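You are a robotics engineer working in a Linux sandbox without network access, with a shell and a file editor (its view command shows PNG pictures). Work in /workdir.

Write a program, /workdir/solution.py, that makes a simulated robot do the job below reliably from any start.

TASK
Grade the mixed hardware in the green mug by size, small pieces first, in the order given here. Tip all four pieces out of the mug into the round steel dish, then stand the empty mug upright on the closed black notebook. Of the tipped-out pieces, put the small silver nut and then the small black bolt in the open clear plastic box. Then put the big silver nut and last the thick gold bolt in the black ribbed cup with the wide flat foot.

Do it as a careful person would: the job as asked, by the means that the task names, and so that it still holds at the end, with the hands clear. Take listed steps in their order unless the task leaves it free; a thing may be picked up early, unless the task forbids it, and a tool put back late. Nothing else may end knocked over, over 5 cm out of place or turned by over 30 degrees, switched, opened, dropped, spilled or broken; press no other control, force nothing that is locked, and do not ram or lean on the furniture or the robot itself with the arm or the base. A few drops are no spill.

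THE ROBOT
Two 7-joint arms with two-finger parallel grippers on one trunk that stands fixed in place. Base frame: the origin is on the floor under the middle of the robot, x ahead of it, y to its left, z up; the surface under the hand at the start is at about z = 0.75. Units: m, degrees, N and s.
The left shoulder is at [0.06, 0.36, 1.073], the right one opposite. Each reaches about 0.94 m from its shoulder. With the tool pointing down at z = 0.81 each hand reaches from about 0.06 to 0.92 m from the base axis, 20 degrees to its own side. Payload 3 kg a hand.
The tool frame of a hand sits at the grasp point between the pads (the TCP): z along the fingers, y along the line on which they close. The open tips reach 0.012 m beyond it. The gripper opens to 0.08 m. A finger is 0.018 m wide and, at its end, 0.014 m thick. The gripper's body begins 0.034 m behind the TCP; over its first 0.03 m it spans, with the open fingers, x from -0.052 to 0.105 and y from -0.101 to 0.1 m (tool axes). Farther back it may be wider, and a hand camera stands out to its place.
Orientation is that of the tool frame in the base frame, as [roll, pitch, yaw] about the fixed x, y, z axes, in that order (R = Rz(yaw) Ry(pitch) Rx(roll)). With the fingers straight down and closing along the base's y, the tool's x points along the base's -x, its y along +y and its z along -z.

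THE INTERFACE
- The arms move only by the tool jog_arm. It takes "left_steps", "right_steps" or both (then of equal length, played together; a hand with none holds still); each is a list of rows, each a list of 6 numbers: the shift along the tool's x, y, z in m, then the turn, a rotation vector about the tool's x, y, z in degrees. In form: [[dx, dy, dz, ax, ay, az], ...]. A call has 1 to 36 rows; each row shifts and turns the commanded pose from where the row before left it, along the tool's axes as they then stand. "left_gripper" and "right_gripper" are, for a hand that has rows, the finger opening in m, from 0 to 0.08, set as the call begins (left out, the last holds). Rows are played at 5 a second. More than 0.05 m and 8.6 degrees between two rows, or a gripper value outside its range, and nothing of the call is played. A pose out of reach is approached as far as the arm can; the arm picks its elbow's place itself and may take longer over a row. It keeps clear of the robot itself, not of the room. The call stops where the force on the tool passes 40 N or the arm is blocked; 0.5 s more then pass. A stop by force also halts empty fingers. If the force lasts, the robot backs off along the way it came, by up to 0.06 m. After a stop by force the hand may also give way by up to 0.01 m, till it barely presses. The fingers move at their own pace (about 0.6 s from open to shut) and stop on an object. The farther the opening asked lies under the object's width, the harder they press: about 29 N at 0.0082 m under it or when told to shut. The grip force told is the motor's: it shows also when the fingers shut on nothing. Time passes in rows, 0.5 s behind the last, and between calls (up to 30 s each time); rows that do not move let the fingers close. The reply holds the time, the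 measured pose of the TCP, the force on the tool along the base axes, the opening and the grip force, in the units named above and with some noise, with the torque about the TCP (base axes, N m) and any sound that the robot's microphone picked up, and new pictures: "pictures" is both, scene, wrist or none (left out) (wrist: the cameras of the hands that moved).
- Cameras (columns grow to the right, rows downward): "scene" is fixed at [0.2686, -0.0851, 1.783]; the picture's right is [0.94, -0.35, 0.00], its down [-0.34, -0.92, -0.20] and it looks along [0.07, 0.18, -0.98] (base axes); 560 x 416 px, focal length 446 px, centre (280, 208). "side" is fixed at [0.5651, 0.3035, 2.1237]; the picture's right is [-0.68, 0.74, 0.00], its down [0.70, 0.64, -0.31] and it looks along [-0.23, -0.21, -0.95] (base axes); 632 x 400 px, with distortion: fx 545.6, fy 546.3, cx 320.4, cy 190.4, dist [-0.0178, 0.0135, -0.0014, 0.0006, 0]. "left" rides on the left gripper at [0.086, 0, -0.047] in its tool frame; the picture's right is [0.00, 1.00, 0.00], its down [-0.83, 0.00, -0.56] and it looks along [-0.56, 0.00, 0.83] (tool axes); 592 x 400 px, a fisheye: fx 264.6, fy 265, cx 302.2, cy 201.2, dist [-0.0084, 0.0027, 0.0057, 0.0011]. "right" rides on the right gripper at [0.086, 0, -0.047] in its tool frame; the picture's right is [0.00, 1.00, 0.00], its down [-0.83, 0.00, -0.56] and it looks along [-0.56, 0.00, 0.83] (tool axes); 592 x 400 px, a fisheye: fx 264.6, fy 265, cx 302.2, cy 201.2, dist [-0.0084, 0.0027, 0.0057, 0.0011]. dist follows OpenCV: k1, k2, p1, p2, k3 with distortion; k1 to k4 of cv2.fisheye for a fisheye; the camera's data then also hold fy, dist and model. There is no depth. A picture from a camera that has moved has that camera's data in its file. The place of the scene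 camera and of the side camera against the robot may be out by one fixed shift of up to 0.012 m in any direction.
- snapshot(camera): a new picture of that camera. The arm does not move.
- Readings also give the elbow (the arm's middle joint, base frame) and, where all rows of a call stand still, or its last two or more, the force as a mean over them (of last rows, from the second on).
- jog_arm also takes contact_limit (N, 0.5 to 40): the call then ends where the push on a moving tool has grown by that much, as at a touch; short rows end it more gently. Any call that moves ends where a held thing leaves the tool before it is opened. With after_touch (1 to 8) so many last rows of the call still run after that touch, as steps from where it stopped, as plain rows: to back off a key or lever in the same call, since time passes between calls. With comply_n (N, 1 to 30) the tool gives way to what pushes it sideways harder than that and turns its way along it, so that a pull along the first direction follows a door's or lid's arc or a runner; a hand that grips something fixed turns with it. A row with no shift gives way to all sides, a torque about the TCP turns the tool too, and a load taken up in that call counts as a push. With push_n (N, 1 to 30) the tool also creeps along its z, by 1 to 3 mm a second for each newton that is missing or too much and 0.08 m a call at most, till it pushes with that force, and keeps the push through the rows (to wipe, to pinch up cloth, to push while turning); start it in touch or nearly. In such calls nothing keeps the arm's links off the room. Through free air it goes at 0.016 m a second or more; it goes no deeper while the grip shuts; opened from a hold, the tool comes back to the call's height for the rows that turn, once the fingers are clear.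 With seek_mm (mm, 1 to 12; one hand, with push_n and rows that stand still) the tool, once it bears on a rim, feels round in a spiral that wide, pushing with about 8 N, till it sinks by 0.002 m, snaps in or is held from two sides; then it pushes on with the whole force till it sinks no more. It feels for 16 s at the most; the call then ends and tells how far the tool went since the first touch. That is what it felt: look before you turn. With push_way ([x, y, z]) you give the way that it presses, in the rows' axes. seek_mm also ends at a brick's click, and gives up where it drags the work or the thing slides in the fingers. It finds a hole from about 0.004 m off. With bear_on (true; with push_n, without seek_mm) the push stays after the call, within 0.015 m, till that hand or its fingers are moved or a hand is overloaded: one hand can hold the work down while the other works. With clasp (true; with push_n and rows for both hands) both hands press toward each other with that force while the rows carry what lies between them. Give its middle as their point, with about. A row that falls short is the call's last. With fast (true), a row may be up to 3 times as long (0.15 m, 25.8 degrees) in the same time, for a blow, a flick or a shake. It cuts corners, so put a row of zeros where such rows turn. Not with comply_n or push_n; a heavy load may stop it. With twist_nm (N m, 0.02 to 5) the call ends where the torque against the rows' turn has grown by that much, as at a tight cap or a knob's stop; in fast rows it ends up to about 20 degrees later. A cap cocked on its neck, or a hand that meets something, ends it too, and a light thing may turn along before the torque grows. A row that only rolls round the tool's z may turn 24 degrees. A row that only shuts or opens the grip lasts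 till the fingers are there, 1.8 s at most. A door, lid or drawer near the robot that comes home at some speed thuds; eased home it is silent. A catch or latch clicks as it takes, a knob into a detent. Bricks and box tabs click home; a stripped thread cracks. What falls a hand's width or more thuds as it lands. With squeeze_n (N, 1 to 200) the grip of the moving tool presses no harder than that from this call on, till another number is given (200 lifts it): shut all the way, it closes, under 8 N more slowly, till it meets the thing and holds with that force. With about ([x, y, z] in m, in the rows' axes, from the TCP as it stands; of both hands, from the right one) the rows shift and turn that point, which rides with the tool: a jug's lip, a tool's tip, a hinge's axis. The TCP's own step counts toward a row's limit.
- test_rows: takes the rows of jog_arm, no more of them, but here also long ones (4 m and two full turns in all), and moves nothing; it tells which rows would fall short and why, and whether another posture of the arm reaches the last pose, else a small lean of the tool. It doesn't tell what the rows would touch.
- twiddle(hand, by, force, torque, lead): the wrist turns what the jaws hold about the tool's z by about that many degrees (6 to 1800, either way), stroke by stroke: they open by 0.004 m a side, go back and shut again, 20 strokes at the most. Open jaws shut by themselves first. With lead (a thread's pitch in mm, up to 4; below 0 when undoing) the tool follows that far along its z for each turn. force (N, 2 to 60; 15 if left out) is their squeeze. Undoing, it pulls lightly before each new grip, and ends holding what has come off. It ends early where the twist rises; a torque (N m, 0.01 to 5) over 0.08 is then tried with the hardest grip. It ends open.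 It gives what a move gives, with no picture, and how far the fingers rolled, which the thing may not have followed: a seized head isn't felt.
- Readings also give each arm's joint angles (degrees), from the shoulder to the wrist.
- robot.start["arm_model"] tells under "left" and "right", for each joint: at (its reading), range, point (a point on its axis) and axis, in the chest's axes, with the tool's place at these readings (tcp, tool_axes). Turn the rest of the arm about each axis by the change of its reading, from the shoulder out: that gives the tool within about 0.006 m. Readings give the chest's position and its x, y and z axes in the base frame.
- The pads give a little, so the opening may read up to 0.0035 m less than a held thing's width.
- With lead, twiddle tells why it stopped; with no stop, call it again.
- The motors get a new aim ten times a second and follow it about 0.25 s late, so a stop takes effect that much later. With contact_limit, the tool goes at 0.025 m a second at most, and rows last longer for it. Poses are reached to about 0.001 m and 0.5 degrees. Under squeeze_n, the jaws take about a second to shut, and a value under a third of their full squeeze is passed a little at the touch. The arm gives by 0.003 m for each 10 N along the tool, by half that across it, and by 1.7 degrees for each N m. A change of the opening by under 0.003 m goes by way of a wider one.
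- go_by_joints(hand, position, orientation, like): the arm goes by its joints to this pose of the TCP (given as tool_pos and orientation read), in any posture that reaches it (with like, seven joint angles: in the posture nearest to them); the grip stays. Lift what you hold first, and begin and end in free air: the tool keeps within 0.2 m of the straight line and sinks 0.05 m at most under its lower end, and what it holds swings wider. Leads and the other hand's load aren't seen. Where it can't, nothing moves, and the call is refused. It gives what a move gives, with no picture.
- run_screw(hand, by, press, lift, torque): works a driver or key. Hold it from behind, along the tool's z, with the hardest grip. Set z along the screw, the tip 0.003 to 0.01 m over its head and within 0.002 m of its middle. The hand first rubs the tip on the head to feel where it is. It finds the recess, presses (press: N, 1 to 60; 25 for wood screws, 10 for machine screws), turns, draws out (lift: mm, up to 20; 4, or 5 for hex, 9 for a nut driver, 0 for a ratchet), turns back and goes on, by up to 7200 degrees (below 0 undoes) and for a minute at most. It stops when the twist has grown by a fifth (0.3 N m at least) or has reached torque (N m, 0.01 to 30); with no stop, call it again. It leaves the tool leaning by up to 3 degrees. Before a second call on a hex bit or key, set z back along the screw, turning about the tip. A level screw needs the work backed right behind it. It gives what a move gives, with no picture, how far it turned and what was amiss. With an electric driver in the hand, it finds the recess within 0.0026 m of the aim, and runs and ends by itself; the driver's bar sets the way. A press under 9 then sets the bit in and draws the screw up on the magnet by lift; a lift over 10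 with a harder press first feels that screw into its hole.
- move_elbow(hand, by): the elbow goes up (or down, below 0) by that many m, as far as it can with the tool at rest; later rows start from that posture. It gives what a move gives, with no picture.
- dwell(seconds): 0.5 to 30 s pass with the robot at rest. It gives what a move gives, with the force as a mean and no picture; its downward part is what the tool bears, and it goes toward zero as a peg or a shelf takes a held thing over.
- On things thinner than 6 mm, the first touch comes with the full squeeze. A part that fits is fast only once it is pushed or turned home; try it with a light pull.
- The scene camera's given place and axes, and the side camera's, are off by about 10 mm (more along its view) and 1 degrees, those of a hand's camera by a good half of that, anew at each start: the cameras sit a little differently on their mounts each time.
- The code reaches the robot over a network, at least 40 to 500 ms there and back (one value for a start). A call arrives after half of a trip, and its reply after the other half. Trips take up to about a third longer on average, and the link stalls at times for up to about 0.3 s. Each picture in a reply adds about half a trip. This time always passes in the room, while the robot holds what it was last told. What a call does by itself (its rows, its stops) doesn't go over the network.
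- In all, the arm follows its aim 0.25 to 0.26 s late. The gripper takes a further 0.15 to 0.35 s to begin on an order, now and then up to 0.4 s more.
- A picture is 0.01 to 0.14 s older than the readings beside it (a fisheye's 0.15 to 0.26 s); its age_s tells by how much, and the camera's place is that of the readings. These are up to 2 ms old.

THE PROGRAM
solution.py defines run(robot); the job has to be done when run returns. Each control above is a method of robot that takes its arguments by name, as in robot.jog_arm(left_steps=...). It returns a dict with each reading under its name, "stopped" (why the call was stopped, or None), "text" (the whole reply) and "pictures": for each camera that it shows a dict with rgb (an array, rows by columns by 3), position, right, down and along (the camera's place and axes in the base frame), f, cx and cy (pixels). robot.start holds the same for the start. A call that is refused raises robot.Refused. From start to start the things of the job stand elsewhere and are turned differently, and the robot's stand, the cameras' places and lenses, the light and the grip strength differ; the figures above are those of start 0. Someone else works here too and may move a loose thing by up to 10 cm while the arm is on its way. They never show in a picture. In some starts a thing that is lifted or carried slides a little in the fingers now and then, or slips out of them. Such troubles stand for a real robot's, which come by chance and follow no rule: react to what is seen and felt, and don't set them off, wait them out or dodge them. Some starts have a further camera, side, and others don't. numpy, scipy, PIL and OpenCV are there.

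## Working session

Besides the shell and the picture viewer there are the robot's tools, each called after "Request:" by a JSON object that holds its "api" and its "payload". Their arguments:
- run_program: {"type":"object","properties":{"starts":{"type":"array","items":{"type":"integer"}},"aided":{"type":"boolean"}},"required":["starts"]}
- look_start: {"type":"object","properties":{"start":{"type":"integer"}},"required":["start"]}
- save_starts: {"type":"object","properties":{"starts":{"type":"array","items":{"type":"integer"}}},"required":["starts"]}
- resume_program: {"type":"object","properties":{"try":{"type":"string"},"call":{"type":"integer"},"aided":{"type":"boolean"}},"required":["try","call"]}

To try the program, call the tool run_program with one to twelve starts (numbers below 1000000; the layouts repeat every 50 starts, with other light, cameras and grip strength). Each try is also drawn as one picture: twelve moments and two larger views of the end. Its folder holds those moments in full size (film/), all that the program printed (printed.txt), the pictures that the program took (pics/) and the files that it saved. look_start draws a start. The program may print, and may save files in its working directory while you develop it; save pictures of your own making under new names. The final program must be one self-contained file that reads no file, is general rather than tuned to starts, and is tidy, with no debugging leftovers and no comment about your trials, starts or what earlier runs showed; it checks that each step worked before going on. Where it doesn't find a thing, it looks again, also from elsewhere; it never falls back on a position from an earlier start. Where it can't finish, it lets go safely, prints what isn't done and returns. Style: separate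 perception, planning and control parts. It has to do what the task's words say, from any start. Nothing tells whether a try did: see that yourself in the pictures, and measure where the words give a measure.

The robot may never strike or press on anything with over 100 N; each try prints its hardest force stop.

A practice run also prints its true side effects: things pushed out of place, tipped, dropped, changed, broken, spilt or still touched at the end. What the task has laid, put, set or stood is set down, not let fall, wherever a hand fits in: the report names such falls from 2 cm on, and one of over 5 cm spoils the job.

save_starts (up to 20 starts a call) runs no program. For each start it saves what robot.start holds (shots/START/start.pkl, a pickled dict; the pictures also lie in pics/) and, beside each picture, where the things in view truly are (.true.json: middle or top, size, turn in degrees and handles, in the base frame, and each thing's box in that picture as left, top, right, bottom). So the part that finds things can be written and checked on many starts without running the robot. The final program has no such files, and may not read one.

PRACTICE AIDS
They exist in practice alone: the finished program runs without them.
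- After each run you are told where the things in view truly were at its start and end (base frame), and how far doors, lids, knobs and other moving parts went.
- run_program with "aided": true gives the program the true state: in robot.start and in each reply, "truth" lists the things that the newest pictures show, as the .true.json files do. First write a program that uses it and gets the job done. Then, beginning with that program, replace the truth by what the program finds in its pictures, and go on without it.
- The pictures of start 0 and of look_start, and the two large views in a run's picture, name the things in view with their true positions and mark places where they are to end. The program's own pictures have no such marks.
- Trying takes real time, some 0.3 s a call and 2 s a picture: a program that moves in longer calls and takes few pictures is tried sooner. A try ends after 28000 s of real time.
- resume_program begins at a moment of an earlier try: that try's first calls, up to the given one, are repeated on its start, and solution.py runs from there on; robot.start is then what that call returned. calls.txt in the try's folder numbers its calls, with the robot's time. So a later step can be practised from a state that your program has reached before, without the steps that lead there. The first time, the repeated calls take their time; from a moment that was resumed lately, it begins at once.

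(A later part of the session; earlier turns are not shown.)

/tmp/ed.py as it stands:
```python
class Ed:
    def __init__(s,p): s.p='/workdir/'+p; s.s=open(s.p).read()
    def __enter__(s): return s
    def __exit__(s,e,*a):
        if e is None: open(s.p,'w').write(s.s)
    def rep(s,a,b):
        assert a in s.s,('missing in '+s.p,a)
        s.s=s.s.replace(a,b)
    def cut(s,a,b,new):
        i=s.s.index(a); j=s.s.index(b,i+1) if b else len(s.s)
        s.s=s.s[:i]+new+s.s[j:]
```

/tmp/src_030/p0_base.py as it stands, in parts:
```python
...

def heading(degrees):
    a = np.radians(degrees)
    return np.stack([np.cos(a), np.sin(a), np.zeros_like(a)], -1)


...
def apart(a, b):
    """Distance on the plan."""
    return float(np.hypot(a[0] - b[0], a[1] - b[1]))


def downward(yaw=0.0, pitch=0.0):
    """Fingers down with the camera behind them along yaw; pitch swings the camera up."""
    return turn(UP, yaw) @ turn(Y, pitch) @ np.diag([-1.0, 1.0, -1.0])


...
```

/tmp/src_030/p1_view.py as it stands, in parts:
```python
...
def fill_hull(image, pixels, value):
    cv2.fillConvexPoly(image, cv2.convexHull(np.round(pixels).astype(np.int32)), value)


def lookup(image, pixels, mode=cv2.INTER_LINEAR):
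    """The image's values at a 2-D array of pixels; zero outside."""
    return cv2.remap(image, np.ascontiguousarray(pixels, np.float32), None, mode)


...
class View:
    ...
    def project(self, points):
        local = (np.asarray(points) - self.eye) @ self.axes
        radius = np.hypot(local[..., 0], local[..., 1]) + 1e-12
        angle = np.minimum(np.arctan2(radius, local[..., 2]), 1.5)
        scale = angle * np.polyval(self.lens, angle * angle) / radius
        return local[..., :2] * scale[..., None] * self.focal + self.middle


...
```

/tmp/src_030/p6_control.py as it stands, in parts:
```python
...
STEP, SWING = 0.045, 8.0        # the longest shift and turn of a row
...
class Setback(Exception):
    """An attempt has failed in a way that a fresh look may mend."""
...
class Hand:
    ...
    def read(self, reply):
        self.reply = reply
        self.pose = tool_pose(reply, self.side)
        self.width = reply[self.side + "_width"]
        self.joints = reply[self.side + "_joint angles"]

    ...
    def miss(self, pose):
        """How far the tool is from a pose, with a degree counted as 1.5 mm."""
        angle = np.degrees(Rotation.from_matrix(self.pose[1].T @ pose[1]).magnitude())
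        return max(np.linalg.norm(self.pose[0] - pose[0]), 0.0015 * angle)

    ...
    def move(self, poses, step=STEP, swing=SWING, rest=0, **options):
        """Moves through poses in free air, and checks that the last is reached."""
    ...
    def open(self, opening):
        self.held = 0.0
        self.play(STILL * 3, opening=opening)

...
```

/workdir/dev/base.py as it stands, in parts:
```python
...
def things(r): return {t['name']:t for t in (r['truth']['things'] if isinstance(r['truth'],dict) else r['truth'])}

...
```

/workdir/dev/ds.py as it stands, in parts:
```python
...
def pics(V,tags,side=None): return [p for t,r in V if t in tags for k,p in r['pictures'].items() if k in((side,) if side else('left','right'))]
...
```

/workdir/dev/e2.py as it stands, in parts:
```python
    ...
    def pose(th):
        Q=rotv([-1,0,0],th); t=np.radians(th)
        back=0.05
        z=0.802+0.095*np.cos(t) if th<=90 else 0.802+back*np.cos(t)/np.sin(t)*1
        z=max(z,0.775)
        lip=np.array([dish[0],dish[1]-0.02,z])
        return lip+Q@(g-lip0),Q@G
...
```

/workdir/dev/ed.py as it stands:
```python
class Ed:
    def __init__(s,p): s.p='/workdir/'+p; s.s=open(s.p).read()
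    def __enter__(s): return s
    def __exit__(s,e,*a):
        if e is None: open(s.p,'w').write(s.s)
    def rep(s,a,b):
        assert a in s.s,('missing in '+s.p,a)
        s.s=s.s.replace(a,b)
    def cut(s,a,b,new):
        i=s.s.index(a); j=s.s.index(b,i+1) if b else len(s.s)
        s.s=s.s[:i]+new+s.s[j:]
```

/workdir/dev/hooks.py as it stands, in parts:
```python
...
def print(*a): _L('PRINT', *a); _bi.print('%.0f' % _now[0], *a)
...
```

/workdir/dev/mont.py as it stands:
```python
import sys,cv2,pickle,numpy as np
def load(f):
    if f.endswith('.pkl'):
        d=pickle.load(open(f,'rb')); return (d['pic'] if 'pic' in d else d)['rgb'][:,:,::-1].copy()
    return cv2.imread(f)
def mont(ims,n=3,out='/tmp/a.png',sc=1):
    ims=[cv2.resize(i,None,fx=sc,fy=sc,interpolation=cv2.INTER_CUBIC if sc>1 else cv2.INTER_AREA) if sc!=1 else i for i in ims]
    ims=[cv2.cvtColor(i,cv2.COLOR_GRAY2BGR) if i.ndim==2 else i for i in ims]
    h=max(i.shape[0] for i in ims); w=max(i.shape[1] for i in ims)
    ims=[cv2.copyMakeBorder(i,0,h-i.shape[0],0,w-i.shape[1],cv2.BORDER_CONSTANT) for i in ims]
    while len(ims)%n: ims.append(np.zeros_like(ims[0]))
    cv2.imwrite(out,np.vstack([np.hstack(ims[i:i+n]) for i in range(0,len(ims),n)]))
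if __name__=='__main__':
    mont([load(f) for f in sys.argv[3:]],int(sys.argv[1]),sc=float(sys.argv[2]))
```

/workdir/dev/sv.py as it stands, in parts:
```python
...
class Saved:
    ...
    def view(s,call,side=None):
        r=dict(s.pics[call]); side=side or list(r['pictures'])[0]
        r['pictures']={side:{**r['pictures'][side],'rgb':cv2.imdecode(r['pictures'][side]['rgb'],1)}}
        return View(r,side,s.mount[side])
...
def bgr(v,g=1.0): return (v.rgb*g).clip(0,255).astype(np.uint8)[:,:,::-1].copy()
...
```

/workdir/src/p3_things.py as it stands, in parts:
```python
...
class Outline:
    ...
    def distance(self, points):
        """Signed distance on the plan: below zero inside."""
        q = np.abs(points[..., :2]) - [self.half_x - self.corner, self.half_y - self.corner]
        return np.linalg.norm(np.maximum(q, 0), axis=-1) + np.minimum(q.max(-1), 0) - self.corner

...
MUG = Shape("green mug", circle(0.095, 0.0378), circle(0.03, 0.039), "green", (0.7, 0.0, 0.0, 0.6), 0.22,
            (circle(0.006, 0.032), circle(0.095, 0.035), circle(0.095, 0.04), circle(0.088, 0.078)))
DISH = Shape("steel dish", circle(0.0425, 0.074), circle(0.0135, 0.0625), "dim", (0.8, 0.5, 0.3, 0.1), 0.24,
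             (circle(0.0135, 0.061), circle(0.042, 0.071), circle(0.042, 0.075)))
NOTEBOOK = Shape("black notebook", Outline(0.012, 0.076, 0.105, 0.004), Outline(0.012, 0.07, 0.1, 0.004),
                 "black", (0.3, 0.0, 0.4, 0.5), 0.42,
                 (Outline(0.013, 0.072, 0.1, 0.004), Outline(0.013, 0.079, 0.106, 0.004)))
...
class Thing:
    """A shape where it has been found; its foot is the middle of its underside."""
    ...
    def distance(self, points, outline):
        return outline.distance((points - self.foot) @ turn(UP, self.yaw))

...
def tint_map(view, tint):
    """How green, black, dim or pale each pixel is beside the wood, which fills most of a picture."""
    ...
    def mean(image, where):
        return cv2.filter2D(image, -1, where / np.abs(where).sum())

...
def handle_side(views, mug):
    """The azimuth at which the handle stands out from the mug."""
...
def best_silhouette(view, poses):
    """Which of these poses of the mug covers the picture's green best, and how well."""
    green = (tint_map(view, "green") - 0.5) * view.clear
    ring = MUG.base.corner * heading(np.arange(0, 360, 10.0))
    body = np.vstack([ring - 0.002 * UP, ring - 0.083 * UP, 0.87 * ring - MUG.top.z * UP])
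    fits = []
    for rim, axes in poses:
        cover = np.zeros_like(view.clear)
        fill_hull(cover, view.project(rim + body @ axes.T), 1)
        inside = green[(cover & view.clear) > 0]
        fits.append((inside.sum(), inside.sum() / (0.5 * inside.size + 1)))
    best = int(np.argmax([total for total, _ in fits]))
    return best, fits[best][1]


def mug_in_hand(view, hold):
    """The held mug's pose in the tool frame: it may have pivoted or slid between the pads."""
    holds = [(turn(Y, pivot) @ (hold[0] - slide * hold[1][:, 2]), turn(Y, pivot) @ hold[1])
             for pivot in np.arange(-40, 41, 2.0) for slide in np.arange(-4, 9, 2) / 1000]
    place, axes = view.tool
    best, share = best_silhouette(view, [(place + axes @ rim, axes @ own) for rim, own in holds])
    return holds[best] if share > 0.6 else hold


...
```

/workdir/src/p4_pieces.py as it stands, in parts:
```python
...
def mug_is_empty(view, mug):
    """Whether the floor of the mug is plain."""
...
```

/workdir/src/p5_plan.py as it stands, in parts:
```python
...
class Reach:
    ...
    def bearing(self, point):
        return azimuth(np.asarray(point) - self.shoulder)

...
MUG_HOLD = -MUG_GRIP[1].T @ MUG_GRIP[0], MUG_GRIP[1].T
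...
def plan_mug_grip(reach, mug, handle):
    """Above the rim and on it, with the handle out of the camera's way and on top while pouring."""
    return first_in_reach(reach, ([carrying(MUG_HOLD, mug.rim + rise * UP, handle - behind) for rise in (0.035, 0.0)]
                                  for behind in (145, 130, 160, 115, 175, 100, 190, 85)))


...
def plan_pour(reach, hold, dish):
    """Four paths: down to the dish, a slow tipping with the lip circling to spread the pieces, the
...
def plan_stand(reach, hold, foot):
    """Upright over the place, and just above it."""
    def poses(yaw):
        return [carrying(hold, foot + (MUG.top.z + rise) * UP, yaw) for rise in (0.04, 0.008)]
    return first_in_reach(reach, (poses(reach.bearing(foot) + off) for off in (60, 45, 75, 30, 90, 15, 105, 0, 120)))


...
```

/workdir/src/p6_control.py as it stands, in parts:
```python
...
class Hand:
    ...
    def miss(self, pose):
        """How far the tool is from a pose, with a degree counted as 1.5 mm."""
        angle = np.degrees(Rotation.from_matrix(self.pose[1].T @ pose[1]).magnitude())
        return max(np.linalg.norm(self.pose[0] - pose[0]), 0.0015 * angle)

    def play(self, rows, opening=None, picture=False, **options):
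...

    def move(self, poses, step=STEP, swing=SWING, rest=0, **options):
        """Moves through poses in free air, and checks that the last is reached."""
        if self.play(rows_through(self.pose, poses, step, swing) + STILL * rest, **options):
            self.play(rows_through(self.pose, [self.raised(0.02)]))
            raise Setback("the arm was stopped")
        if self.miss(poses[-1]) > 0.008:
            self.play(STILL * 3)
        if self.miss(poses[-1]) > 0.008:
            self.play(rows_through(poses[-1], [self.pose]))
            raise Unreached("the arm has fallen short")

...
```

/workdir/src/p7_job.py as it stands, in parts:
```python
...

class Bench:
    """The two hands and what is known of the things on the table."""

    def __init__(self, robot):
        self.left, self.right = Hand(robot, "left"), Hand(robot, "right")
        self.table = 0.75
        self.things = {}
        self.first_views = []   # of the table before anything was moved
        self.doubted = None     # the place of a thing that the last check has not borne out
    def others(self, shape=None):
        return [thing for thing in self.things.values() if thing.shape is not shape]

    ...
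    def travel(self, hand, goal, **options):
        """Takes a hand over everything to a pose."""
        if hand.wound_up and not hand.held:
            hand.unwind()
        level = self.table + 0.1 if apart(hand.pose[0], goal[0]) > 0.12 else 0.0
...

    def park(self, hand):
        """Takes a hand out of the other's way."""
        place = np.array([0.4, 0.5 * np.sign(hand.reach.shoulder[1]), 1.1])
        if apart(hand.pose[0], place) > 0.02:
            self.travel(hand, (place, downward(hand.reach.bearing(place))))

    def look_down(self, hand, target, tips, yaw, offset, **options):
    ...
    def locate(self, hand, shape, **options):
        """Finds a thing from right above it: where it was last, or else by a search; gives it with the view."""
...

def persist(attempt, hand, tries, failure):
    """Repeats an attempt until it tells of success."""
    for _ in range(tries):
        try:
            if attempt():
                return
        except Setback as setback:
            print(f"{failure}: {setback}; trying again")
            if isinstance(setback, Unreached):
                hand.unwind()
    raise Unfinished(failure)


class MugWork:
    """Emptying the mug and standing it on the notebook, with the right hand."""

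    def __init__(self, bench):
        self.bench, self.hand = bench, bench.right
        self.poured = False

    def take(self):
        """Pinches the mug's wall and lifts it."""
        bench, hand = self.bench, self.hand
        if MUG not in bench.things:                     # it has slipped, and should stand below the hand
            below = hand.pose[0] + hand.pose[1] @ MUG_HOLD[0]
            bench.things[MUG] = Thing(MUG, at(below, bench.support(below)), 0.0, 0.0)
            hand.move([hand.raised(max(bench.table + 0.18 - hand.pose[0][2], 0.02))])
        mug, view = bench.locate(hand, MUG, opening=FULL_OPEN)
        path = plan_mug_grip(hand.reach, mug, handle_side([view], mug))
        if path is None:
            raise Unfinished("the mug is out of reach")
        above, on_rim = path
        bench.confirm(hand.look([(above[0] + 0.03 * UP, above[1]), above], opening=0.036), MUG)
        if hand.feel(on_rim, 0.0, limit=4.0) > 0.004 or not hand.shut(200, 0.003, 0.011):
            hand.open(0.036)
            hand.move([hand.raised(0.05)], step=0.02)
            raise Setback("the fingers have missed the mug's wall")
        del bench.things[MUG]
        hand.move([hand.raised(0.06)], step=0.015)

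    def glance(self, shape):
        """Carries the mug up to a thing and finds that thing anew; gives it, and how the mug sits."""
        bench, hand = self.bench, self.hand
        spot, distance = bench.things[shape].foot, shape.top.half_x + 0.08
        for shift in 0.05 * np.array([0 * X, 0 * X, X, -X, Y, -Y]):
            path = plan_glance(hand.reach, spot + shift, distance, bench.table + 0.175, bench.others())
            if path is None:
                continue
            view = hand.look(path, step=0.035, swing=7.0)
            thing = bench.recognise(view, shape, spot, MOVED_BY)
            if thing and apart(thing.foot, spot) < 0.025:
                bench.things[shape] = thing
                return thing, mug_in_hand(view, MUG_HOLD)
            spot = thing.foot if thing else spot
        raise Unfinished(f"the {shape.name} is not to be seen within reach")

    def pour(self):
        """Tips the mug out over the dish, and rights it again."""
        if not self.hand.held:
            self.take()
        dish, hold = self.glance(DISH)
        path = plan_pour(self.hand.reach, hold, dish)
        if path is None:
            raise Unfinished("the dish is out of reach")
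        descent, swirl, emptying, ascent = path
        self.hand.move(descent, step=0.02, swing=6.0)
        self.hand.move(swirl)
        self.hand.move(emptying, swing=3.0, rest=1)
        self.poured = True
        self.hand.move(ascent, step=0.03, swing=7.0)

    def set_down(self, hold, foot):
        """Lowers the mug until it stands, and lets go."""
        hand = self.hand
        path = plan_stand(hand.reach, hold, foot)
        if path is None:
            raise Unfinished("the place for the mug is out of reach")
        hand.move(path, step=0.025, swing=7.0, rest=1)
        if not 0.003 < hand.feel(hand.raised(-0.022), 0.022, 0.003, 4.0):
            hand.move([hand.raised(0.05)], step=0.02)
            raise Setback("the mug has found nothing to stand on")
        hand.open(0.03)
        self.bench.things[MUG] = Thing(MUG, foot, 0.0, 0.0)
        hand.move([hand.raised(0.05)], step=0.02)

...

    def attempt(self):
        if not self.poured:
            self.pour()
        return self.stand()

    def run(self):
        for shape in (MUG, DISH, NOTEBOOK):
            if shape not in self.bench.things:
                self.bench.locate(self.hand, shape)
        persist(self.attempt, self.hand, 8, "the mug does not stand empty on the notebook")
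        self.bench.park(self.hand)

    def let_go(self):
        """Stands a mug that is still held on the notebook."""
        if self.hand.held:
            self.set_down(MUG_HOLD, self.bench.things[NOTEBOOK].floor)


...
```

```bash
cd /workdir && cut -c1-190 runs/035_start362/log.txt; echo; head -75 runs/035_start376/log.txt | tail -n +20 | cut -c1-190
```

```text
  1   2.5   . l jog 9  [ 426.   222.5 1101.2] w80.0 f [-0.1 -1.  -0.4] q [ 27 -18  -9 131   4  84  18] PIC 
  1   2.5   . r jog 9  [ 425.9 -270.9 1097.5] w80.0 f [-0.2  0.3 -0.9] q [  4 -20   8 133   6  85   9] PIC 
  2   5.4   . l jog 10  [463.9 296.1 956.5] w80.0 f [-0.1  0.2 -0.4] q [ 27 -10 -16 147 -13  51 -34] PIC 
  2   5.4   . r jog 10  [ 466.3 -347.5  960.9] w80.0 f [-0.3 -0.2 -0.3] q [  4 -11   0 148 -10  50 -44] PIC 
  3   8.6   . l jog 11  [450.5 299.7 961.1] w80.0 f [0.2 0.1 0.3] q [ 21 -19 -13 158  -9  35  15] PIC 
  3   8.6   . r jog 11  [ 449.  -348.9  959.8] w80.0 f [0.4 0.4 0.4] q [ -1 -20   3 159   1  35   1] PIC 
  4  11.9   . l jog 12  [469.8 321.6 915.9] w80.0 f [ 0.3 -0.2 -0.3] q [ 18   2 -21 140  28  61  32] PIC 
  4  11.9   . r jog 12  [ 468.1 -372.   916.7] w80.0 f [-0.4 -0.2 -0.1] q [ -6   3  -3 139  24  63  29] PIC 
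  5  15.0   . l jog 11  [478.8 279.1 926.8] w80.0 f [ 0.3 -0.3 -0.2] q [ 21  19 -13 116   9  90   3] PIC 
  5  15.0   . r jog 11  [ 477.9 -329.3  926. ] w80.0 f [0.8 0.4 1. ] q [  0  18   4 118   2  90   3] PIC 
  6  17.8   . l jog 9  [698.4 161.2 964. ] w80.0 f [0.7 0.  0.1] q [ 26  35 -12  84  11  74  11] PIC 
  6  17.8   . r jog 9  [ 694.8 -209.6  965.5] w80.0 f [0.  0.  0.2] q [ 8 31  6 88 -1 72 14] PIC 
  6  17.8 calib [  2.6  -4.9 -10.7 -10.5  -6.1   3.9] 751.3866886865785
  6  17.8 calib [-4.8  5.7 14.6 -6.8  1.6 -0.9] 750.4828982767294
  6  17.8 find green mug 10 r0.50 z751 0.50 at [ 350.4 -278.8] err [0.4 0.2]
  6  17.8 find steel dish 10 r0.50 z751 0.40 at [309.2 -95.2] err [1.2 0.8]
  6  17.8 find black notebook 10 r0.50 z751 0.82 at [ 600.  -195.2] err [0.  5.8]
  6  17.8 find clear box 10 r0.50 z751 0.50 at [302.  217.2] err [-1.  -1.8]
  6  17.8 find black cup 10 r0.50 z751 1.00 at [492.   54.8] err [ 1.  -0.2]
  7  52.2   . l jog 18  [ 394.3  497.  1104.8] w80.0 f [-1.1  0.3  0.1] q [  9 -40 -27 146 -18  71  16]  
  8  53.6   . l jog 3  [ 394.3  497.  1104.9] w80.0 f [0.1 0.  0.3] q [  9 -40 -27 146 -18  71  16]  
  9  54.5   . l jog 1  [ 388.9  495.  1110.1] w80.0 f [-0.3  0.3 -0.4] q [  9 -41 -26 147 -18  72  16]  
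  9  54.5 PRINT Stopped: the arm has fallen short. Not done: tip the pieces into the dish and stand the mug on the notebook; put the small silver nut in the clear box; put the small black bo
 10  58.4   . r jog 16  [ 399.9 -504.9 1097.9] w80.0 f [ 0.8  0.3 -0.4] q [-11 -34 -11 147  -6  67   5]  
 10  58.4 END

  7  50.3   . l jog 18  [ 396.   498.5 1102.5] w80.4 f [ 0.4  0.7 -0.4] q [ 11 -40 -29 146 -19  71  17]  
  8  53.9   . r jog 15 {'right_gripper': 0.08} [ 422.6 -264.6  917.8] w80.1 f [0.9 0.3 0.3] q [  3 -10  14 154  -2  45 -19] PIC 
  8  53.9 find green mug 1 r0.12 z750 0.31 at [ 402.8 -282. ] err [ 2.8 -3. ]
  8  53.9 find green mug 1 r0.12 z763 NONE
  8  53.9 handle 264.0
  9  57.8   . r jog 16 {'right_gripper': 0.036} [ 434.6 -262.4  867.9] w36.0 f [-0.1 -0.1  0.5] q [  10    7   -9  145   44   58 -151] PIC 
  9  57.8 silhouette 0.92 [-4. -2.  0.]
 10  60.0   . r jog 8 {'contact_limit': 4.0} [ 434.5 -264.5  835. ] w36.0 f [0.  0.4 0. ] q [  10   12   -8  144   46   55 -155]  
 11  61.6   . r jog 3 {'right_gripper': 0.0} [ 434.1 -264.5  835.2] w6.3 f [-1.3  0.8  0.8] q [  10   12   -8  144   46   55 -155]  
 12  62.9   . r jog 4  [ 434.2 -265.1  895. ] w6.2 f [ 0.6 -0.7 -4. ] q [  10    3   -9  146   41   60 -148]  
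 13  66.7   . r jog 16  [ 405.4 -198.2  926.3] w6.2 f [-0.6  0.1 -3.8] q [  20  -16    6  162    2   29 -171] PIC 
 13  66.7 find steel dish 1 r0.12 z750 0.43 at [363.2 -50.8] err [-0.8  0.2]
 13  66.7 silhouette 0.96 [-1.1 -0.3  1.7]
 13  66.7 inhand pivot 2 tilt 43 true 44
 14  71.6   . r jog 19  [425.4 -60.4 842.4] w6.2 f [-0.6 -0.7 -4.4] q [ 33  23  23 133 -72  68 -26]  
 15  79.3   . r jog 36  [422.2 -55.2 843.9] w6.2 f [ 0.   0.2 -3.6] q [ 40  28  21 128 -72  81 -23]  
 16  85.9   . r jog 30  [414.2 -51.4 846.9] w4.3 f [-0.5  0.1 -2.9] q [ 44  33  20 126 -73  91 -20]  
 17  87.9   . r jog 7  [404.9 -37.9 858.3] w4.3 f [ 0.1 -0.7 -2.9] q [ 51  40  18 120 -75 106 -18]  
 18  90.8   . r jog 12  [439.5 -73.6 921.7] w4.3 f [-0.7  0.1 -3.3] q [ 15   1  23 142 -13  36 -87]  
 19  93.0   . r jog 8  [ 467.9 -197.1  927.2] w4.3 f [ 0.6 -0.7 -4.1] q [  8  -4  15 148  -6  38 -78] PIC 
 19  93.0 find black notebook 1 r0.12 z750 0.73 at [ 625.2 -197.2] err [ 0.2 -0.2]
 19  93.0 silhouette 0.26 [ 1.5 -5.3 -3.7]
 19  93.0 inhand pivot 0 tilt 45 true 4
 20  98.7   . r jog 11  [ 659.4 -207.6  856.6] w4.3 f [-1.   0.4 -3. ] q [  -8   29   19  118   58   33 -120]  
 21 100.0   . r jog 9 {'contact_limit': 4.0} [ 659.7 -206.8  854. ] w4.3 f [ 0.4 -0.4 -3.7] q [  -9   30   19  117   59   33 -120]  stopped in row 4 (right hand): the force on the tool chang
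 22 101.6   . r jog 3 {'right_gripper': 0.03} [ 659.8 -206.9  854. ] w30.1 f [ 0.2  0.2 -0.1] q [  -9   30   19  117   59   33 -120]  
 23 102.8   . r jog 3  [ 659.7 -207.6  903.1] w30.1 f [0.8 0.1 0.1] q [  -9   24   18  119   56   37 -114]  
 24 105.9   . r jog 13 {'right_gripper': 0.08} [ 645.8 -179.7  918.3] w80.0 f [-0.1 -0.2 -0.2] q [ 24  26  -6 104   0  59 -21] PIC 
 24 105.9 find green mug 1 r0.12 z750 0.61 at [ 668.  -232.4] err [  2.4 -11.4]
 24 105.9 find green mug 1 r0.12 z763 0.66 at [ 632.4 -227.2] err [-33.2  -6.2]
 25 108.0   . r jog 6 {'right_gripper': 0.08} [ 653.9 -209.5  917.3] w80.0 f [0.6 0.1 0.5] q [ 22  26  -8 104   0  59 -21] PIC 
 25 108.0 find green mug 1 r0.12 z750 0.60 at [ 671.2 -212. ] err [5.6 9. ]
 25 108.0 find green mug 1 r0.12 z763 0.63 at [ 633.6 -234. ] err [-32. -13.]
 26 111.4   . r jog 13  [ 634.1 -249.3  930.6] w80.0 f [0.  0.3 0.6] q [ 15  17  -2 117 -13  48 -73] PIC 
 27 116.4   . r jog 22  [ 622.2 -229.2  930.2] w80.0 f [ 0.3 -0.4  0.1] q [ 24  19 -13 114  12  56  28] PIC 
 27 116.4 find green mug 3 r0.03 z763 0.58 at [ 647.6 -226.4] err [-18.   -5.4]
 27 116.4 find black notebook 1 r0.12 z750 0.45 at [ 625.6 -198.4] err [ 0.6 -1.4]
 27 116.4 empty False
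 28 122.0   . r jog 13 {'right_gripper': 0.08} [ 654.7 -218.9  918.1] w80.0 f [-0.3  1.3 -0.3] q [ 20  26  -7 104  -1  59 -21] PIC 
 28 122.0 find green mug 1 r0.12 z750 0.60 at [ 672.8 -214.8] err [7.2 6.2]
 28 122.0 find green mug 1 r0.12 z763 0.59 at [ 634.4 -235.2] err [-31.2 -14.2]
 28 122.0 handle 51.0
 29 126.5   . r jog 18 {'right_gripper': 0.036} [ 600.3 -249.2  881.1] w36.5 f [-1.   0.  -0.5] q [ 63  26 -45 128 -39  37 119] PIC 
 29 126.5 silhouette 0.29 [12. 12.  0.]
 29 126.5 NOT THERE green mug err [-31.2 -14.2]
 29 126.5 PRINT the mug does not stand empty on the notebook: the green mug has moved; trying again
 30 131.5   . r jog 22 {'right_gripper': 0.08} [ 656.9 -222.2  918.8] w79.9 f [ 0.3 -0.2  0.2] q [ 24  26 -11 104   2  59 -22] PIC 
 30 131.5 find green mug 1 r0.12 z750 0.60 at [ 673.2 -216. ] err [7.6 5. ]
 30 131.5 find green mug 1 r0.12 z763 0.58 at [ 672.4 -232.8] err [  6.8 -11.8]
 31 133.6   . r jog 6 {'right_gripper': 0.08} [ 694.6 -217.2  918. ] w79.9 f [0.  0.3 1. ] q [ 22  33 -10  94   2  63 -23] PIC 
 31 133.6 find green mug 1 r0.12 z750 0.62 at [ 660.4 -212.4] err [-5.2  8.6]
 31 133.6 find green mug 1 r0.12 z763 0.61 at [ 660.  -220.4] err [-5.6  0.6]
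 32 137.4   . r jog 15  [ 661.2 -235.6  929.8] w79.9 f [ 0.5 -0.4  0.5] q [ 19  22  -5 111 -11  49 -75] PIC 
 33 142.6   . r jog 23  [ 647.6 -212.9  931.4] w79.9 f [ 0.1 -0.4  0.1] q [ 28  24 -17 106  14  60  28] PIC 
 33 142.6 find green mug 3 r0.03 z763 0.61 at [ 666.8 -234.4] err [  1.2 -13.4]
 33 142.6 handle 231.0
```

View /workdir/runs/035_start376/film.png

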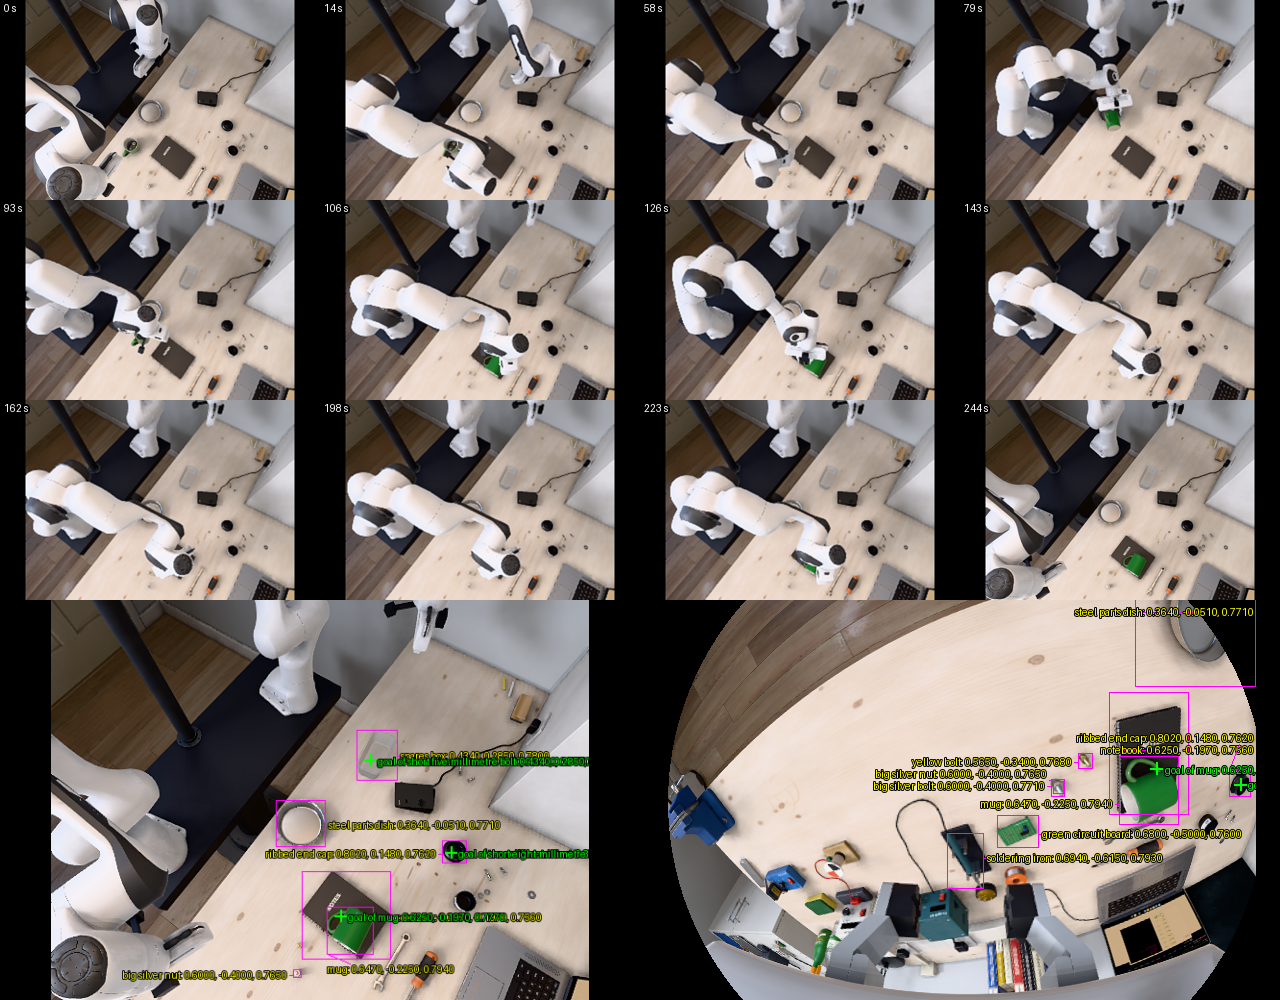

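```bash
cd /workdir && cat > dev/t50.py <<'EOF'
exec(open('/workdir/dev/sv.py').read())
S=Saved('035_start376'); ims=[]
for c in (13,19):
    v=S.view(c); ims.append(bgr(v))
    t=[t for t in S.pics[c]['truth'] if t['name']=='mug'][0]; print({k:t[k] for k in t if k not in('box',)})
    place,axes=v.tool; print('tcp',place*1e3,'axes',np.round(axes,2).tolist())
    print('mug centre in tool',(np.array(t['centre'])-place)@axes*1e3,'handles',[(np.array(h)-place)@axes*1e3 for h in t.get('handles',[])])
print('hold',MUG_HOLD[0]*1e3,np.round(MUG_HOLD[1],2).tolist())
mont(ims,2,sc=1)
EOF
OMP_NUM_THREADS=1 python3 dev/t50.py; ls runs/035_start376/film; sed -n 14,24p runs/035_start376/calls.txt | cut -c1-200
```

```text
{'name': 'mug', 'centre': [0.453, -0.23, 0.907], 'size': [0.116, 0.078, 0.095], 'yaw': -20.0, 'tilt': 44, 'foot_top_z': [0.825, 0.99], 'handles': [[0.488, -0.246, 0.945]]}
tcp [ 405.4 -198.2  926.3] axes [[0.96, 0.26, 0.08], [0.26, -0.96, 0.02], [0.08, -0.0, -1.0]]
mug centre in tool [35.8 43.2 22.4] handles [array([ 68.4,  67.9, -13. ])]
{'name': 'mug', 'centre': [0.431, -0.228, 0.884], 'size': [0.116, 0.078, 0.095], 'yaw': -100.0, 'tilt': 4, 'foot_top_z': [0.831, 0.937], 'handles': [[0.421, -0.28, 0.895]]}
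tcp [ 467.9 -197.1  927.2] axes [[0.28, -0.96, 0.02], [-0.96, -0.28, -0.08], [0.09, 0.01, -1.0]]
mug centre in tool [15.7 43.8 44.9] handles [array([63.6, 67.9, 38.1])]
hold [-6.4 36.8 -7.7] [[-0.77, 0.0, -0.64], [0.0, 1.0, 0.0], [0.64, 0.0, -0.77]]
00_0s.png
01_14s.png
02_58s.png
03_79s.png
04_93s.png
05_106s.png
06_126s.png
07_143s.png
08_162s.png
09_198s.png
10_223s.png
11_244s.png
14 71.6 s jog_arm
15 79.3 s jog_arm
16 85.9 s jog_arm
17 87.9 s jog_arm
18 90.8 s jog_arm
19 93.0 s jog_arm
20 98.7 s jog_arm
21 100.0 s jog_arm
22 101.6 s jog_arm
23 102.8 s jog_arm
24 105.9 s jog_arm
```

View /tmp/a.png

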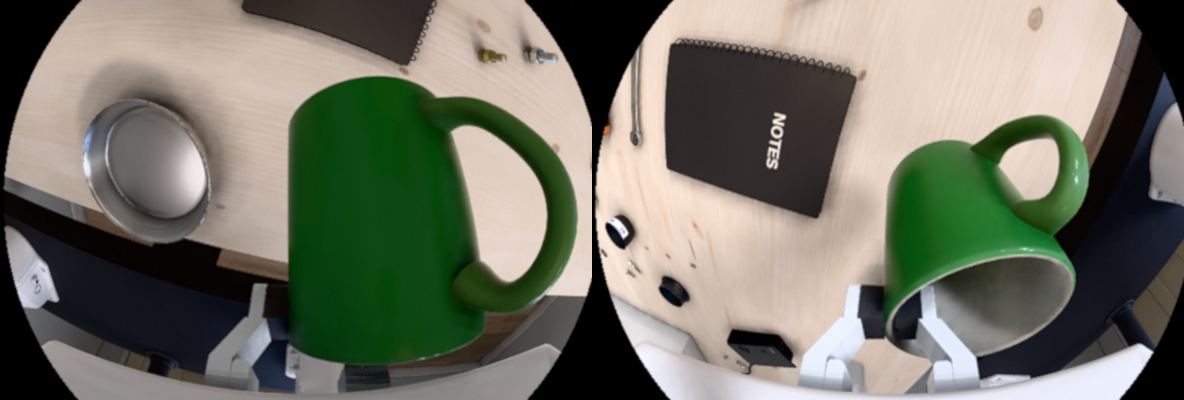

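```bash
cd /workdir && cp -r src /tmp/src_035 && cat > /tmp/e3.py <<'EOF'
import sys; sys.path.insert(0,'/workdir/dev')
from ed import Ed
with Ed('src/p3_things.py') as e:
    e.rep('''        fill_hull(cover, view.project(rim + body @ axes.T), 1)
''','''        fill_hull(cover, view.project(rim + body @ axes.T), 1)
        if (view.eye - rim) @ axes[:, 2] > 0:       # its inside shows, which is not green
            fill_hull(cover, view.project(rim + 0.93 * ring @ axes.T), 0)
''')
    e.rep('''for pivot in np.arange(-40, 41, 2.0) for slide in np.arange(-4, 9, 2) / 1000]''',
          '''for pivot in np.arange(-90, 41, 2.0) for slide in np.arange(-4, 17, 2) / 1000]''')
EOF
python3 /tmp/e3.py; cat > dev/t51.py <<'EOF'
exec(open('/workdir/dev/sv.py').read())
import re
for name in sys.argv[1:]:
    S=Saved(name); out=[]
    for l in open(f'/workdir/runs/{name}/log.txt'):
        if ' inhand ' in l:
            c=int(l.split()[0]); v=S.view(c); t0=time.time()
            got=[]; bs=best_silhouette
            def best_silhouette(view,poses): r=bs(view,poses); got.append(r); return r
            h=mug_in_hand(v,MUG_HOLD); best_silhouette=bs
            tr=[t for t in S.pics[c].get('truth',[]) if t['name']=='mug']
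            out.append('%.2f p%d s%d tilt %.0f/%s'%(got[0][1],-90+2*(got[0][0]//11),-4+2*(got[0][0]%11),np.degrees(np.arccos((v.tool[1]@h[1])[2,2])),tr and tr[0].get('tilt')))
    print(name[-3:],' | '.join(out),'%.1fs'%(time.time()-t0) if out else '')
EOF
OMP_NUM_THREADS=1 python3 dev/t51.py $(ls runs | grep -E '^035|^034_start318'); grep -h "inhand" runs/0[23]*/log.txt | awk '{print $5}' | sort -n | uniq -c | tr '\n' ';'
```

```text
318 0.96 p-2 s0 tilt 43/45 | 0.89 p-10 s0 tilt 35/36 0.3s
351 0.95 p0 s0 tilt 45/45 | 0.86 p-6 s0 tilt 40/39 0.2s
354 0.98 p-2 s0 tilt 43/43 | 0.91 p-2 s-2 tilt 43/44 0.2s
357 0.95 p0 s-2 tilt 45/45 | 0.87 p0 s-2 tilt 45/44 0.2s
362  
365 0.96 p0 s0 tilt 45/45 | 0.90 p0 s-2 tilt 45/45 0.3s
369 0.94 p-2 s4 tilt 42/42 | 0.86 p-2 s4 tilt 43/42 0.2s
373 0.97 p0 s0 tilt 45/45 | 0.96 p0 s0 tilt 45/45 0.2s
376 0.96 p-2 s0 tilt 43/44 | 0.81 p-40 s8 tilt 5/4 0.3s
379 0.97 p0 s0 tilt 45/45 | 0.86 p0 s0 tilt 45/44 0.3s
384 0.96 p-2 s2 tilt 43/44 | 0.89 p-2 s0 tilt 43/44 0.3s
386 0.98 p-2 s0 tilt 43/45 | 0.85 p-6 s0 tilt 39/39 0.3s
389 0.97 p0 s0 tilt 45/45 | 0.86 p0 s-2 tilt 45/45 0.3s
     70 0;     95 2;     14 4;     13 6;     11 8;      9 10;      2 12;      1 14;      3 18;      1 20;      1 22;
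```

```bash
cd /workdir && for f in $(grep -l "notebook: it has slipped" runs/*/log.txt); do echo -n "$(echo $f | cut -d/ -f2): "; grep -B3 "notebook: it has slipped" $f | grep "left the tool\|w0\.\|w1\.\|w-0" | awk '{print $1,$6,$7,$8,$9,$10,$11}' | head -4 | tr '\n' ';'; echo; done; ls runs | wc -l; sed -n '/^ *1[1-4] /p' runs/034_start318/log.txt | cut -c1-200
```

```text
015_start8: 11 5 [ 431.2 -160.8 895.1] w0.0;
023_start102: 13 11 [214.3 0.8 923.5] w0.0 f;14 1 [214.3 0.7 923.5] w0.0 f;
023_start104: 12 5 [ 381.3 -160.1 895.2] w0.0;13 1 [ 381.3 -159.7 895.3] w0.0;
025_start152: 12 4 [ 378.7 -159.7 894.7] w0.0;13 1 [ 378.6 -159.7 894.8] w0.0;
030_start259: 13 17 [ 381. -203. 897.9] w0.0;14 1 [ 381.3 -203.2 897.5] w0.0;
034_start318: 13 16 [ 414.7 -183.7 924.7] w0.1;14 1 [ 414.7 -183.7 924.7] w0.1;24 11 [ 413.7 -183.5 928.2] w0.0;25 1 [ 413.6 -183.5 928. ];
177
 11  65.1   . r jog 3 {'right_gripper': 0.0} [ 378.9 -258.8  836.2] w6.3 f [-0.5  0.5  1. ] q [  28    8  -23  152   46   56 -159]  
 12  66.8   . r jog 5  [ 377.3 -259.1  896.8] w6.3 f [ 0.1  0.3 -3. ] q [  26   -4  -24  154   37   60 -150]  
 13  70.4   . r jog 16  [ 414.7 -183.7  924.7] w0.1 f [ 0.2 -0.3 -0.2] q [  34  -12   -8  159   -4   30 -168] PIC stopped in row 15 (right hand): the held thing left the tool; the comm
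 14  71.4   . r jog 1  [ 414.7 -183.7  924.7] w0.1 f [0.  0.7 0.3] q [  34  -12   -8  159   -4   30 -168]  
 14  71.4 PRINT the mug does not stand empty on the notebook: it has slipped from the fingers; trying again
```

```bash
cd /workdir && cat > /tmp/e4.py <<'EOF'
import sys; sys.path.insert(0,'/workdir/dev')
from ed import Ed
with Ed('src/p0_base.py') as e:
    e.rep('''def heading(degrees):''','''def angle_between(axes, others):
    return np.degrees(Rotation.from_matrix(axes.T @ others).magnitude())


def heading(degrees):''')
with Ed('src/p5_plan.py') as e:
    e.rep('for rise in (0.04, 0.008)]','for rise in (0.052, 0.008)]')
with Ed('src/p6_control.py') as e:
    e.rep('''        angle = np.degrees(Rotation.from_matrix(self.pose[1].T @ pose[1]).magnitude())
        return max(np.linalg.norm(self.pose[0] - pose[0]), 0.0015 * angle)
''','''        return max(np.linalg.norm(self.pose[0] - pose[0]), 0.0015 * angle_between(self.pose[1], pose[1]))
''')
    e.rep('def move(self, poses, step=STEP, swing=SWING, rest=0, **options):','def move(self, poses, step=STEP, swing=SWING, rest=0, within=0.008, **options):')
    e.rep('if self.miss(poses[-1]) > 0.008:','if self.miss(poses[-1]) > within:')
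with Ed('src/p7_job.py') as e:
    e.rep('''        if apart(hand.pose[0], place) > 0.02:
            self.travel(hand, (place, downward(hand.reach.bearing(place))))
''','''
        def attempt():
            if apart(hand.pose[0], place) > 0.06:
                self.travel(hand, (place, downward(hand.reach.bearing(place))), within=0.06)
            return True

        persist(attempt, hand, 3, f"the {hand.side} hand is not out of the way")
''')
    i=e.s.index('def persist('); j=e.s.index('class MugWork')
    block=e.s[i:j]; e.s=e.s[:i]+e.s[j:]
    e.rep('class Bench:',block+'class Bench:')
    e.rep('''        self.poured = False

''','''        self.home = None        # where the mug stood at first
        self.hold = MUG_HOLD    # how it sits in the hand
        self.poured = False

''')
    e.rep('''        path = plan_mug_grip(hand.reach, mug, handle_side([view], mug))
''','''        self.home = mug.foot if self.home is None else self.home
        self.poured = self.poured and mug_is_empty(view, mug)
        path = plan_mug_grip(hand.reach, mug, handle_side([view], mug))
''')
    e.rep('''        del bench.things[MUG]
''','''        del bench.things[MUG]
        self.hold = MUG_HOLD
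''')
    e.rep('''    def glance(self, shape):
        """Carries the mug up to a thing and finds that thing anew; gives it, and how the mug sits."""
''','''    def check_hold(self, view):
        """Sees how the mug sits in the hand; if it has turned far, it is put back for a new grip."""
        self.hold = mug_in_hand(view, self.hold)
        room = all(thing.distance(self.home, thing.shape.top) > 0.05 for thing in self.bench.others())
        if room and angle_between(self.hold[1], MUG_HOLD[1]) > 25:
            self.set_down(self.home)
            raise Setback("the mug has turned in the fingers")

    def glance(self, shape):
        """Carries the mug up to a thing and finds that thing anew."""
''')
    e.rep('''                return thing, mug_in_hand(view, MUG_HOLD)
''','''                self.check_hold(view)
                return thing
''')
    e.rep('''        if not self.hand.held:
            self.take()
        dish, hold = self.glance(DISH)
        path = plan_pour(self.hand.reach, hold, dish)
''','''        dish = self.glance(DISH)
        path = plan_pour(self.hand.reach, self.hold, dish)
''')
    e.rep('def set_down(self, hold, foot):','def set_down(self, foot):')
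    e.rep('path = plan_stand(hand.reach, hold, foot)','path = plan_stand(hand.reach, self.hold, foot)')
    e.rep('''        if not self.hand.held:
            self.take()
        notebook, hold = self.glance(NOTEBOOK)
        self.set_down(hold, notebook.floor)
''','''        notebook = self.glance(NOTEBOOK)
        self.set_down(notebook.floor)
''')
    e.rep('''    def attempt(self):
        if not self.poured:
''','''    def attempt(self):
        """Goes on from wherever the last attempt has ended; tells whether the mug is where it belongs."""
        for shape in (DISH, NOTEBOOK):
            if shape not in self.bench.things:
                self.bench.locate(self.hand, shape)
        if not self.hand.held:
            self.take()
        if not self.poured:
''')
    e.rep('''        for shape in (MUG, DISH, NOTEBOOK):
            if shape not in self.bench.things:
                self.bench.locate(self.hand, shape)
        persist(''','''        persist(''')
    e.rep('self.set_down(MUG_HOLD, self.bench.things[NOTEBOOK].floor)','self.set_down(self.bench.things[NOTEBOOK].floor)')
    e.rep('# it has slipped, and should stand below the hand','# if it has slipped, it should stand below the hand')
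with Ed('src/p3_things.py') as e:
    e.rep('''def mug_in_hand(view, hold):
    """The held mug's pose in the tool frame: it may have pivoted or slid between the pads."""
''','''def mug_in_hand(view, hold):
    """The held mug's pose in the tool frame: since hold, it may have pivoted or slid between the pads."""
''')
EOF
python3 /tmp/e4.py && sed -n '/^class MugWork/,/^class Grading/p' src/p7_job.py; awk 'length>120' src/p*.py
```

```text
class MugWork:
    """Emptying the mug and standing it on the notebook, with the right hand."""

    def __init__(self, bench):
        self.bench, self.hand = bench, bench.right
        self.home = None        # where the mug stood at first
        self.hold = MUG_HOLD    # how it sits in the hand
        self.poured = False

    def take(self):
        """Pinches the mug's wall and lifts it."""
        bench, hand = self.bench, self.hand
        if MUG not in bench.things:                     # if it has slipped, it should stand below the hand
            below = hand.pose[0] + hand.pose[1] @ MUG_HOLD[0]
            bench.things[MUG] = Thing(MUG, at(below, bench.support(below)), 0.0, 0.0)
            hand.move([hand.raised(max(bench.table + 0.18 - hand.pose[0][2], 0.02))])
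        mug, view = bench.locate(hand, MUG, opening=FULL_OPEN)
        self.home = mug.foot if self.home is None else self.home
        self.poured = self.poured and mug_is_empty(view, mug)
        path = plan_mug_grip(hand.reach, mug, handle_side([view], mug))
        if path is None:
            raise Unfinished("the mug is out of reach")
        above, on_rim = path
        bench.confirm(hand.look([(above[0] + 0.03 * UP, above[1]), above], opening=0.036), MUG)
        if hand.feel(on_rim, 0.0, limit=4.0) > 0.004 or not hand.shut(200, 0.003, 0.011):
            hand.open(0.036)
            hand.move([hand.raised(0.05)], step=0.02)
            raise Setback("the fingers have missed the mug's wall")
        del bench.things[MUG]
        self.hold = MUG_HOLD
        hand.move([hand.raised(0.06)], step=0.015)

    def check_hold(self, view):
        """Sees how the mug sits in the hand; if it has turned far, it is put back for a new grip."""
        self.hold = mug_in_hand(view, self.hold)
        room = all(thing.distance(self.home, thing.shape.top) > 0.05 for thing in self.bench.others())
        if room and angle_between(self.hold[1], MUG_HOLD[1]) > 25:
            self.set_down(self.home)
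            raise Setback("the mug has turned in the fingers")

    def glance(self, shape):
        """Carries the mug up to a thing and finds that thing anew."""
        bench, hand = self.bench, self.hand
        spot, distance = bench.things[shape].foot, shape.top.half_x + 0.08
        for shift in 0.05 * np.array([0 * X, 0 * X, X, -X, Y, -Y]):
            path = plan_glance(hand.reach, spot + shift, distance, bench.table + 0.175, bench.others())
            if path is None:
                continue
            view = hand.look(path, step=0.035, swing=7.0)
            thing = bench.recognise(view, shape, spot, MOVED_BY)
            if thing and apart(thing.foot, spot) < 0.025:
                bench.things[shape] = thing
                self.check_hold(view)
                return thing
            spot = thing.foot if thing else spot
        raise Unfinished(f"the {shape.name} is not to be seen within reach")

    def pour(self):
        """Tips the mug out over the dish, and rights it again."""
        dish = self.glance(DISH)
        path = plan_pour(self.hand.reach, self.hold, dish)
        if path is None:
            raise Unfinished("the dish is out of reach")
        descent, swirl, emptying, ascent = path
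        self.hand.move(descent, step=0.02, swing=6.0)
        self.hand.move(swirl)
        self.hand.move(emptying, swing=3.0, rest=1)
        self.poured = True
        self.hand.move(ascent, step=0.03, swing=7.0)

    def set_down(self, foot):
        """Lowers the mug until it stands, and lets go."""
        hand = self.hand
        path = plan_stand(hand.reach, self.hold, foot)
        if path is None:
            raise Unfinished("the place for the mug is out of reach")
        hand.move(path, step=0.025, swing=7.0, rest=1)
        if not 0.003 < hand.feel(hand.raised(-0.022), 0.022, 0.003, 4.0):
            hand.move([hand.raised(0.05)], step=0.02)
            raise Setback("the mug has found nothing to stand on")
        hand.open(0.03)
        self.bench.things[MUG] = Thing(MUG, foot, 0.0, 0.0)
        hand.move([hand.raised(0.05)], step=0.02)

    def stand(self):
        """Stands the mug on the notebook and tells whether it is seen there, upright and empty."""
        bench = self.bench
        notebook = self.glance(NOTEBOOK)
        self.set_down(notebook.floor)
        mug, view = bench.locate(self.hand, MUG, opening=FULL_OPEN)
        notebook = bench.things[NOTEBOOK] = bench.recognise(view, NOTEBOOK, notebook.foot, MOVED_BY) or notebook
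        self.poured = mug_is_empty(view, mug)
        return self.poured and notebook.holds(mug.foot, MUG.base.corner)

    def attempt(self):
        """Goes on from wherever the last attempt has ended; tells whether the mug is where it belongs."""
        for shape in (DISH, NOTEBOOK):
            if shape not in self.bench.things:
                self.bench.locate(self.hand, shape)
        if not self.hand.held:
            self.take()
        if not self.poured:
            self.pour()
        return self.stand()

    def run(self):
        persist(self.attempt, self.hand, 8, "the mug does not stand empty on the notebook")
        self.bench.park(self.hand)

    def let_go(self):
        """Stands a mug that is still held on the notebook."""
        if self.hand.held:
            self.set_down(self.bench.things[NOTEBOOK].floor)


class Grading:
```

```bash
cd /workdir && cat > dev/t52.py <<'EOF'
exec(open('/workdir/dev/sv.py').read())
R={}
for name in sys.argv[1:]:
    S=Saved(name)
    for e in S.things:
        if e[3]=='green mug' and len(e[2])==1 and e[6] and e[7] is not None and (name[-3:]=='376' or apart(e[6][0],e[7])<0.01):
            v=S.view(*e[2][0]); mug=Thing(MUG,*e[6])
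            mouth=mug.rim+heading(np.arange(0,360,15.0))[:,None]*np.array([0.01,0.02,0.028])[:,None]
            R.setdefault(name[-3:],[]).append(float(lookup(tint_map(v,'green'),v.project(mouth)).mean()))
print({k:(round(min(v),2),round(max(v),2)) if k=='376' else round(max(v),2) for k,v in R.items()}); print(np.round(R['376'],2).tolist())
EOF
OMP_NUM_THREADS=1 python3 dev/t52.py $(ls runs | grep -E '^035|^029|^030')
```

```text
{'230': 0.0, '231': 0.0, '232': 0.0, '233': 0.0, '234': 0.0, '235': 0.0, '236': 0.0, '237': 0.0, '238': 0.0, '239': 0.0, '250': 0.0, '251': 0.0, '252': 0.0, '253': 0.0, '254': 0.0, '255': 0.0, '256': 0.0, '257': 0.0, '258': 0.0, '259': 0.0, '260': 0.0, '261': 0.0, '351': 0.0, '354': 0.0, '357': 0.0, '365': 0.0, '369': 0.0, '373': 0.0, '376': (0.0, 0.96), '379': 0.0, '384': 0.0, '386': 0.0, '389': 0.0}
[0.0, 0.76, 0.94, 0.64, 0.94, 0.61, 0.95, 0.61, 0.48, 0.94, 0.88, 0.95, 0.95, 0.54, 0.96, 0.54, 0.96, 0.55, 0.47, 0.94, 0.86, 0.96, 0.95, 0.54, 0.95, 0.6, 0.48, 0.93, 0.88]
```

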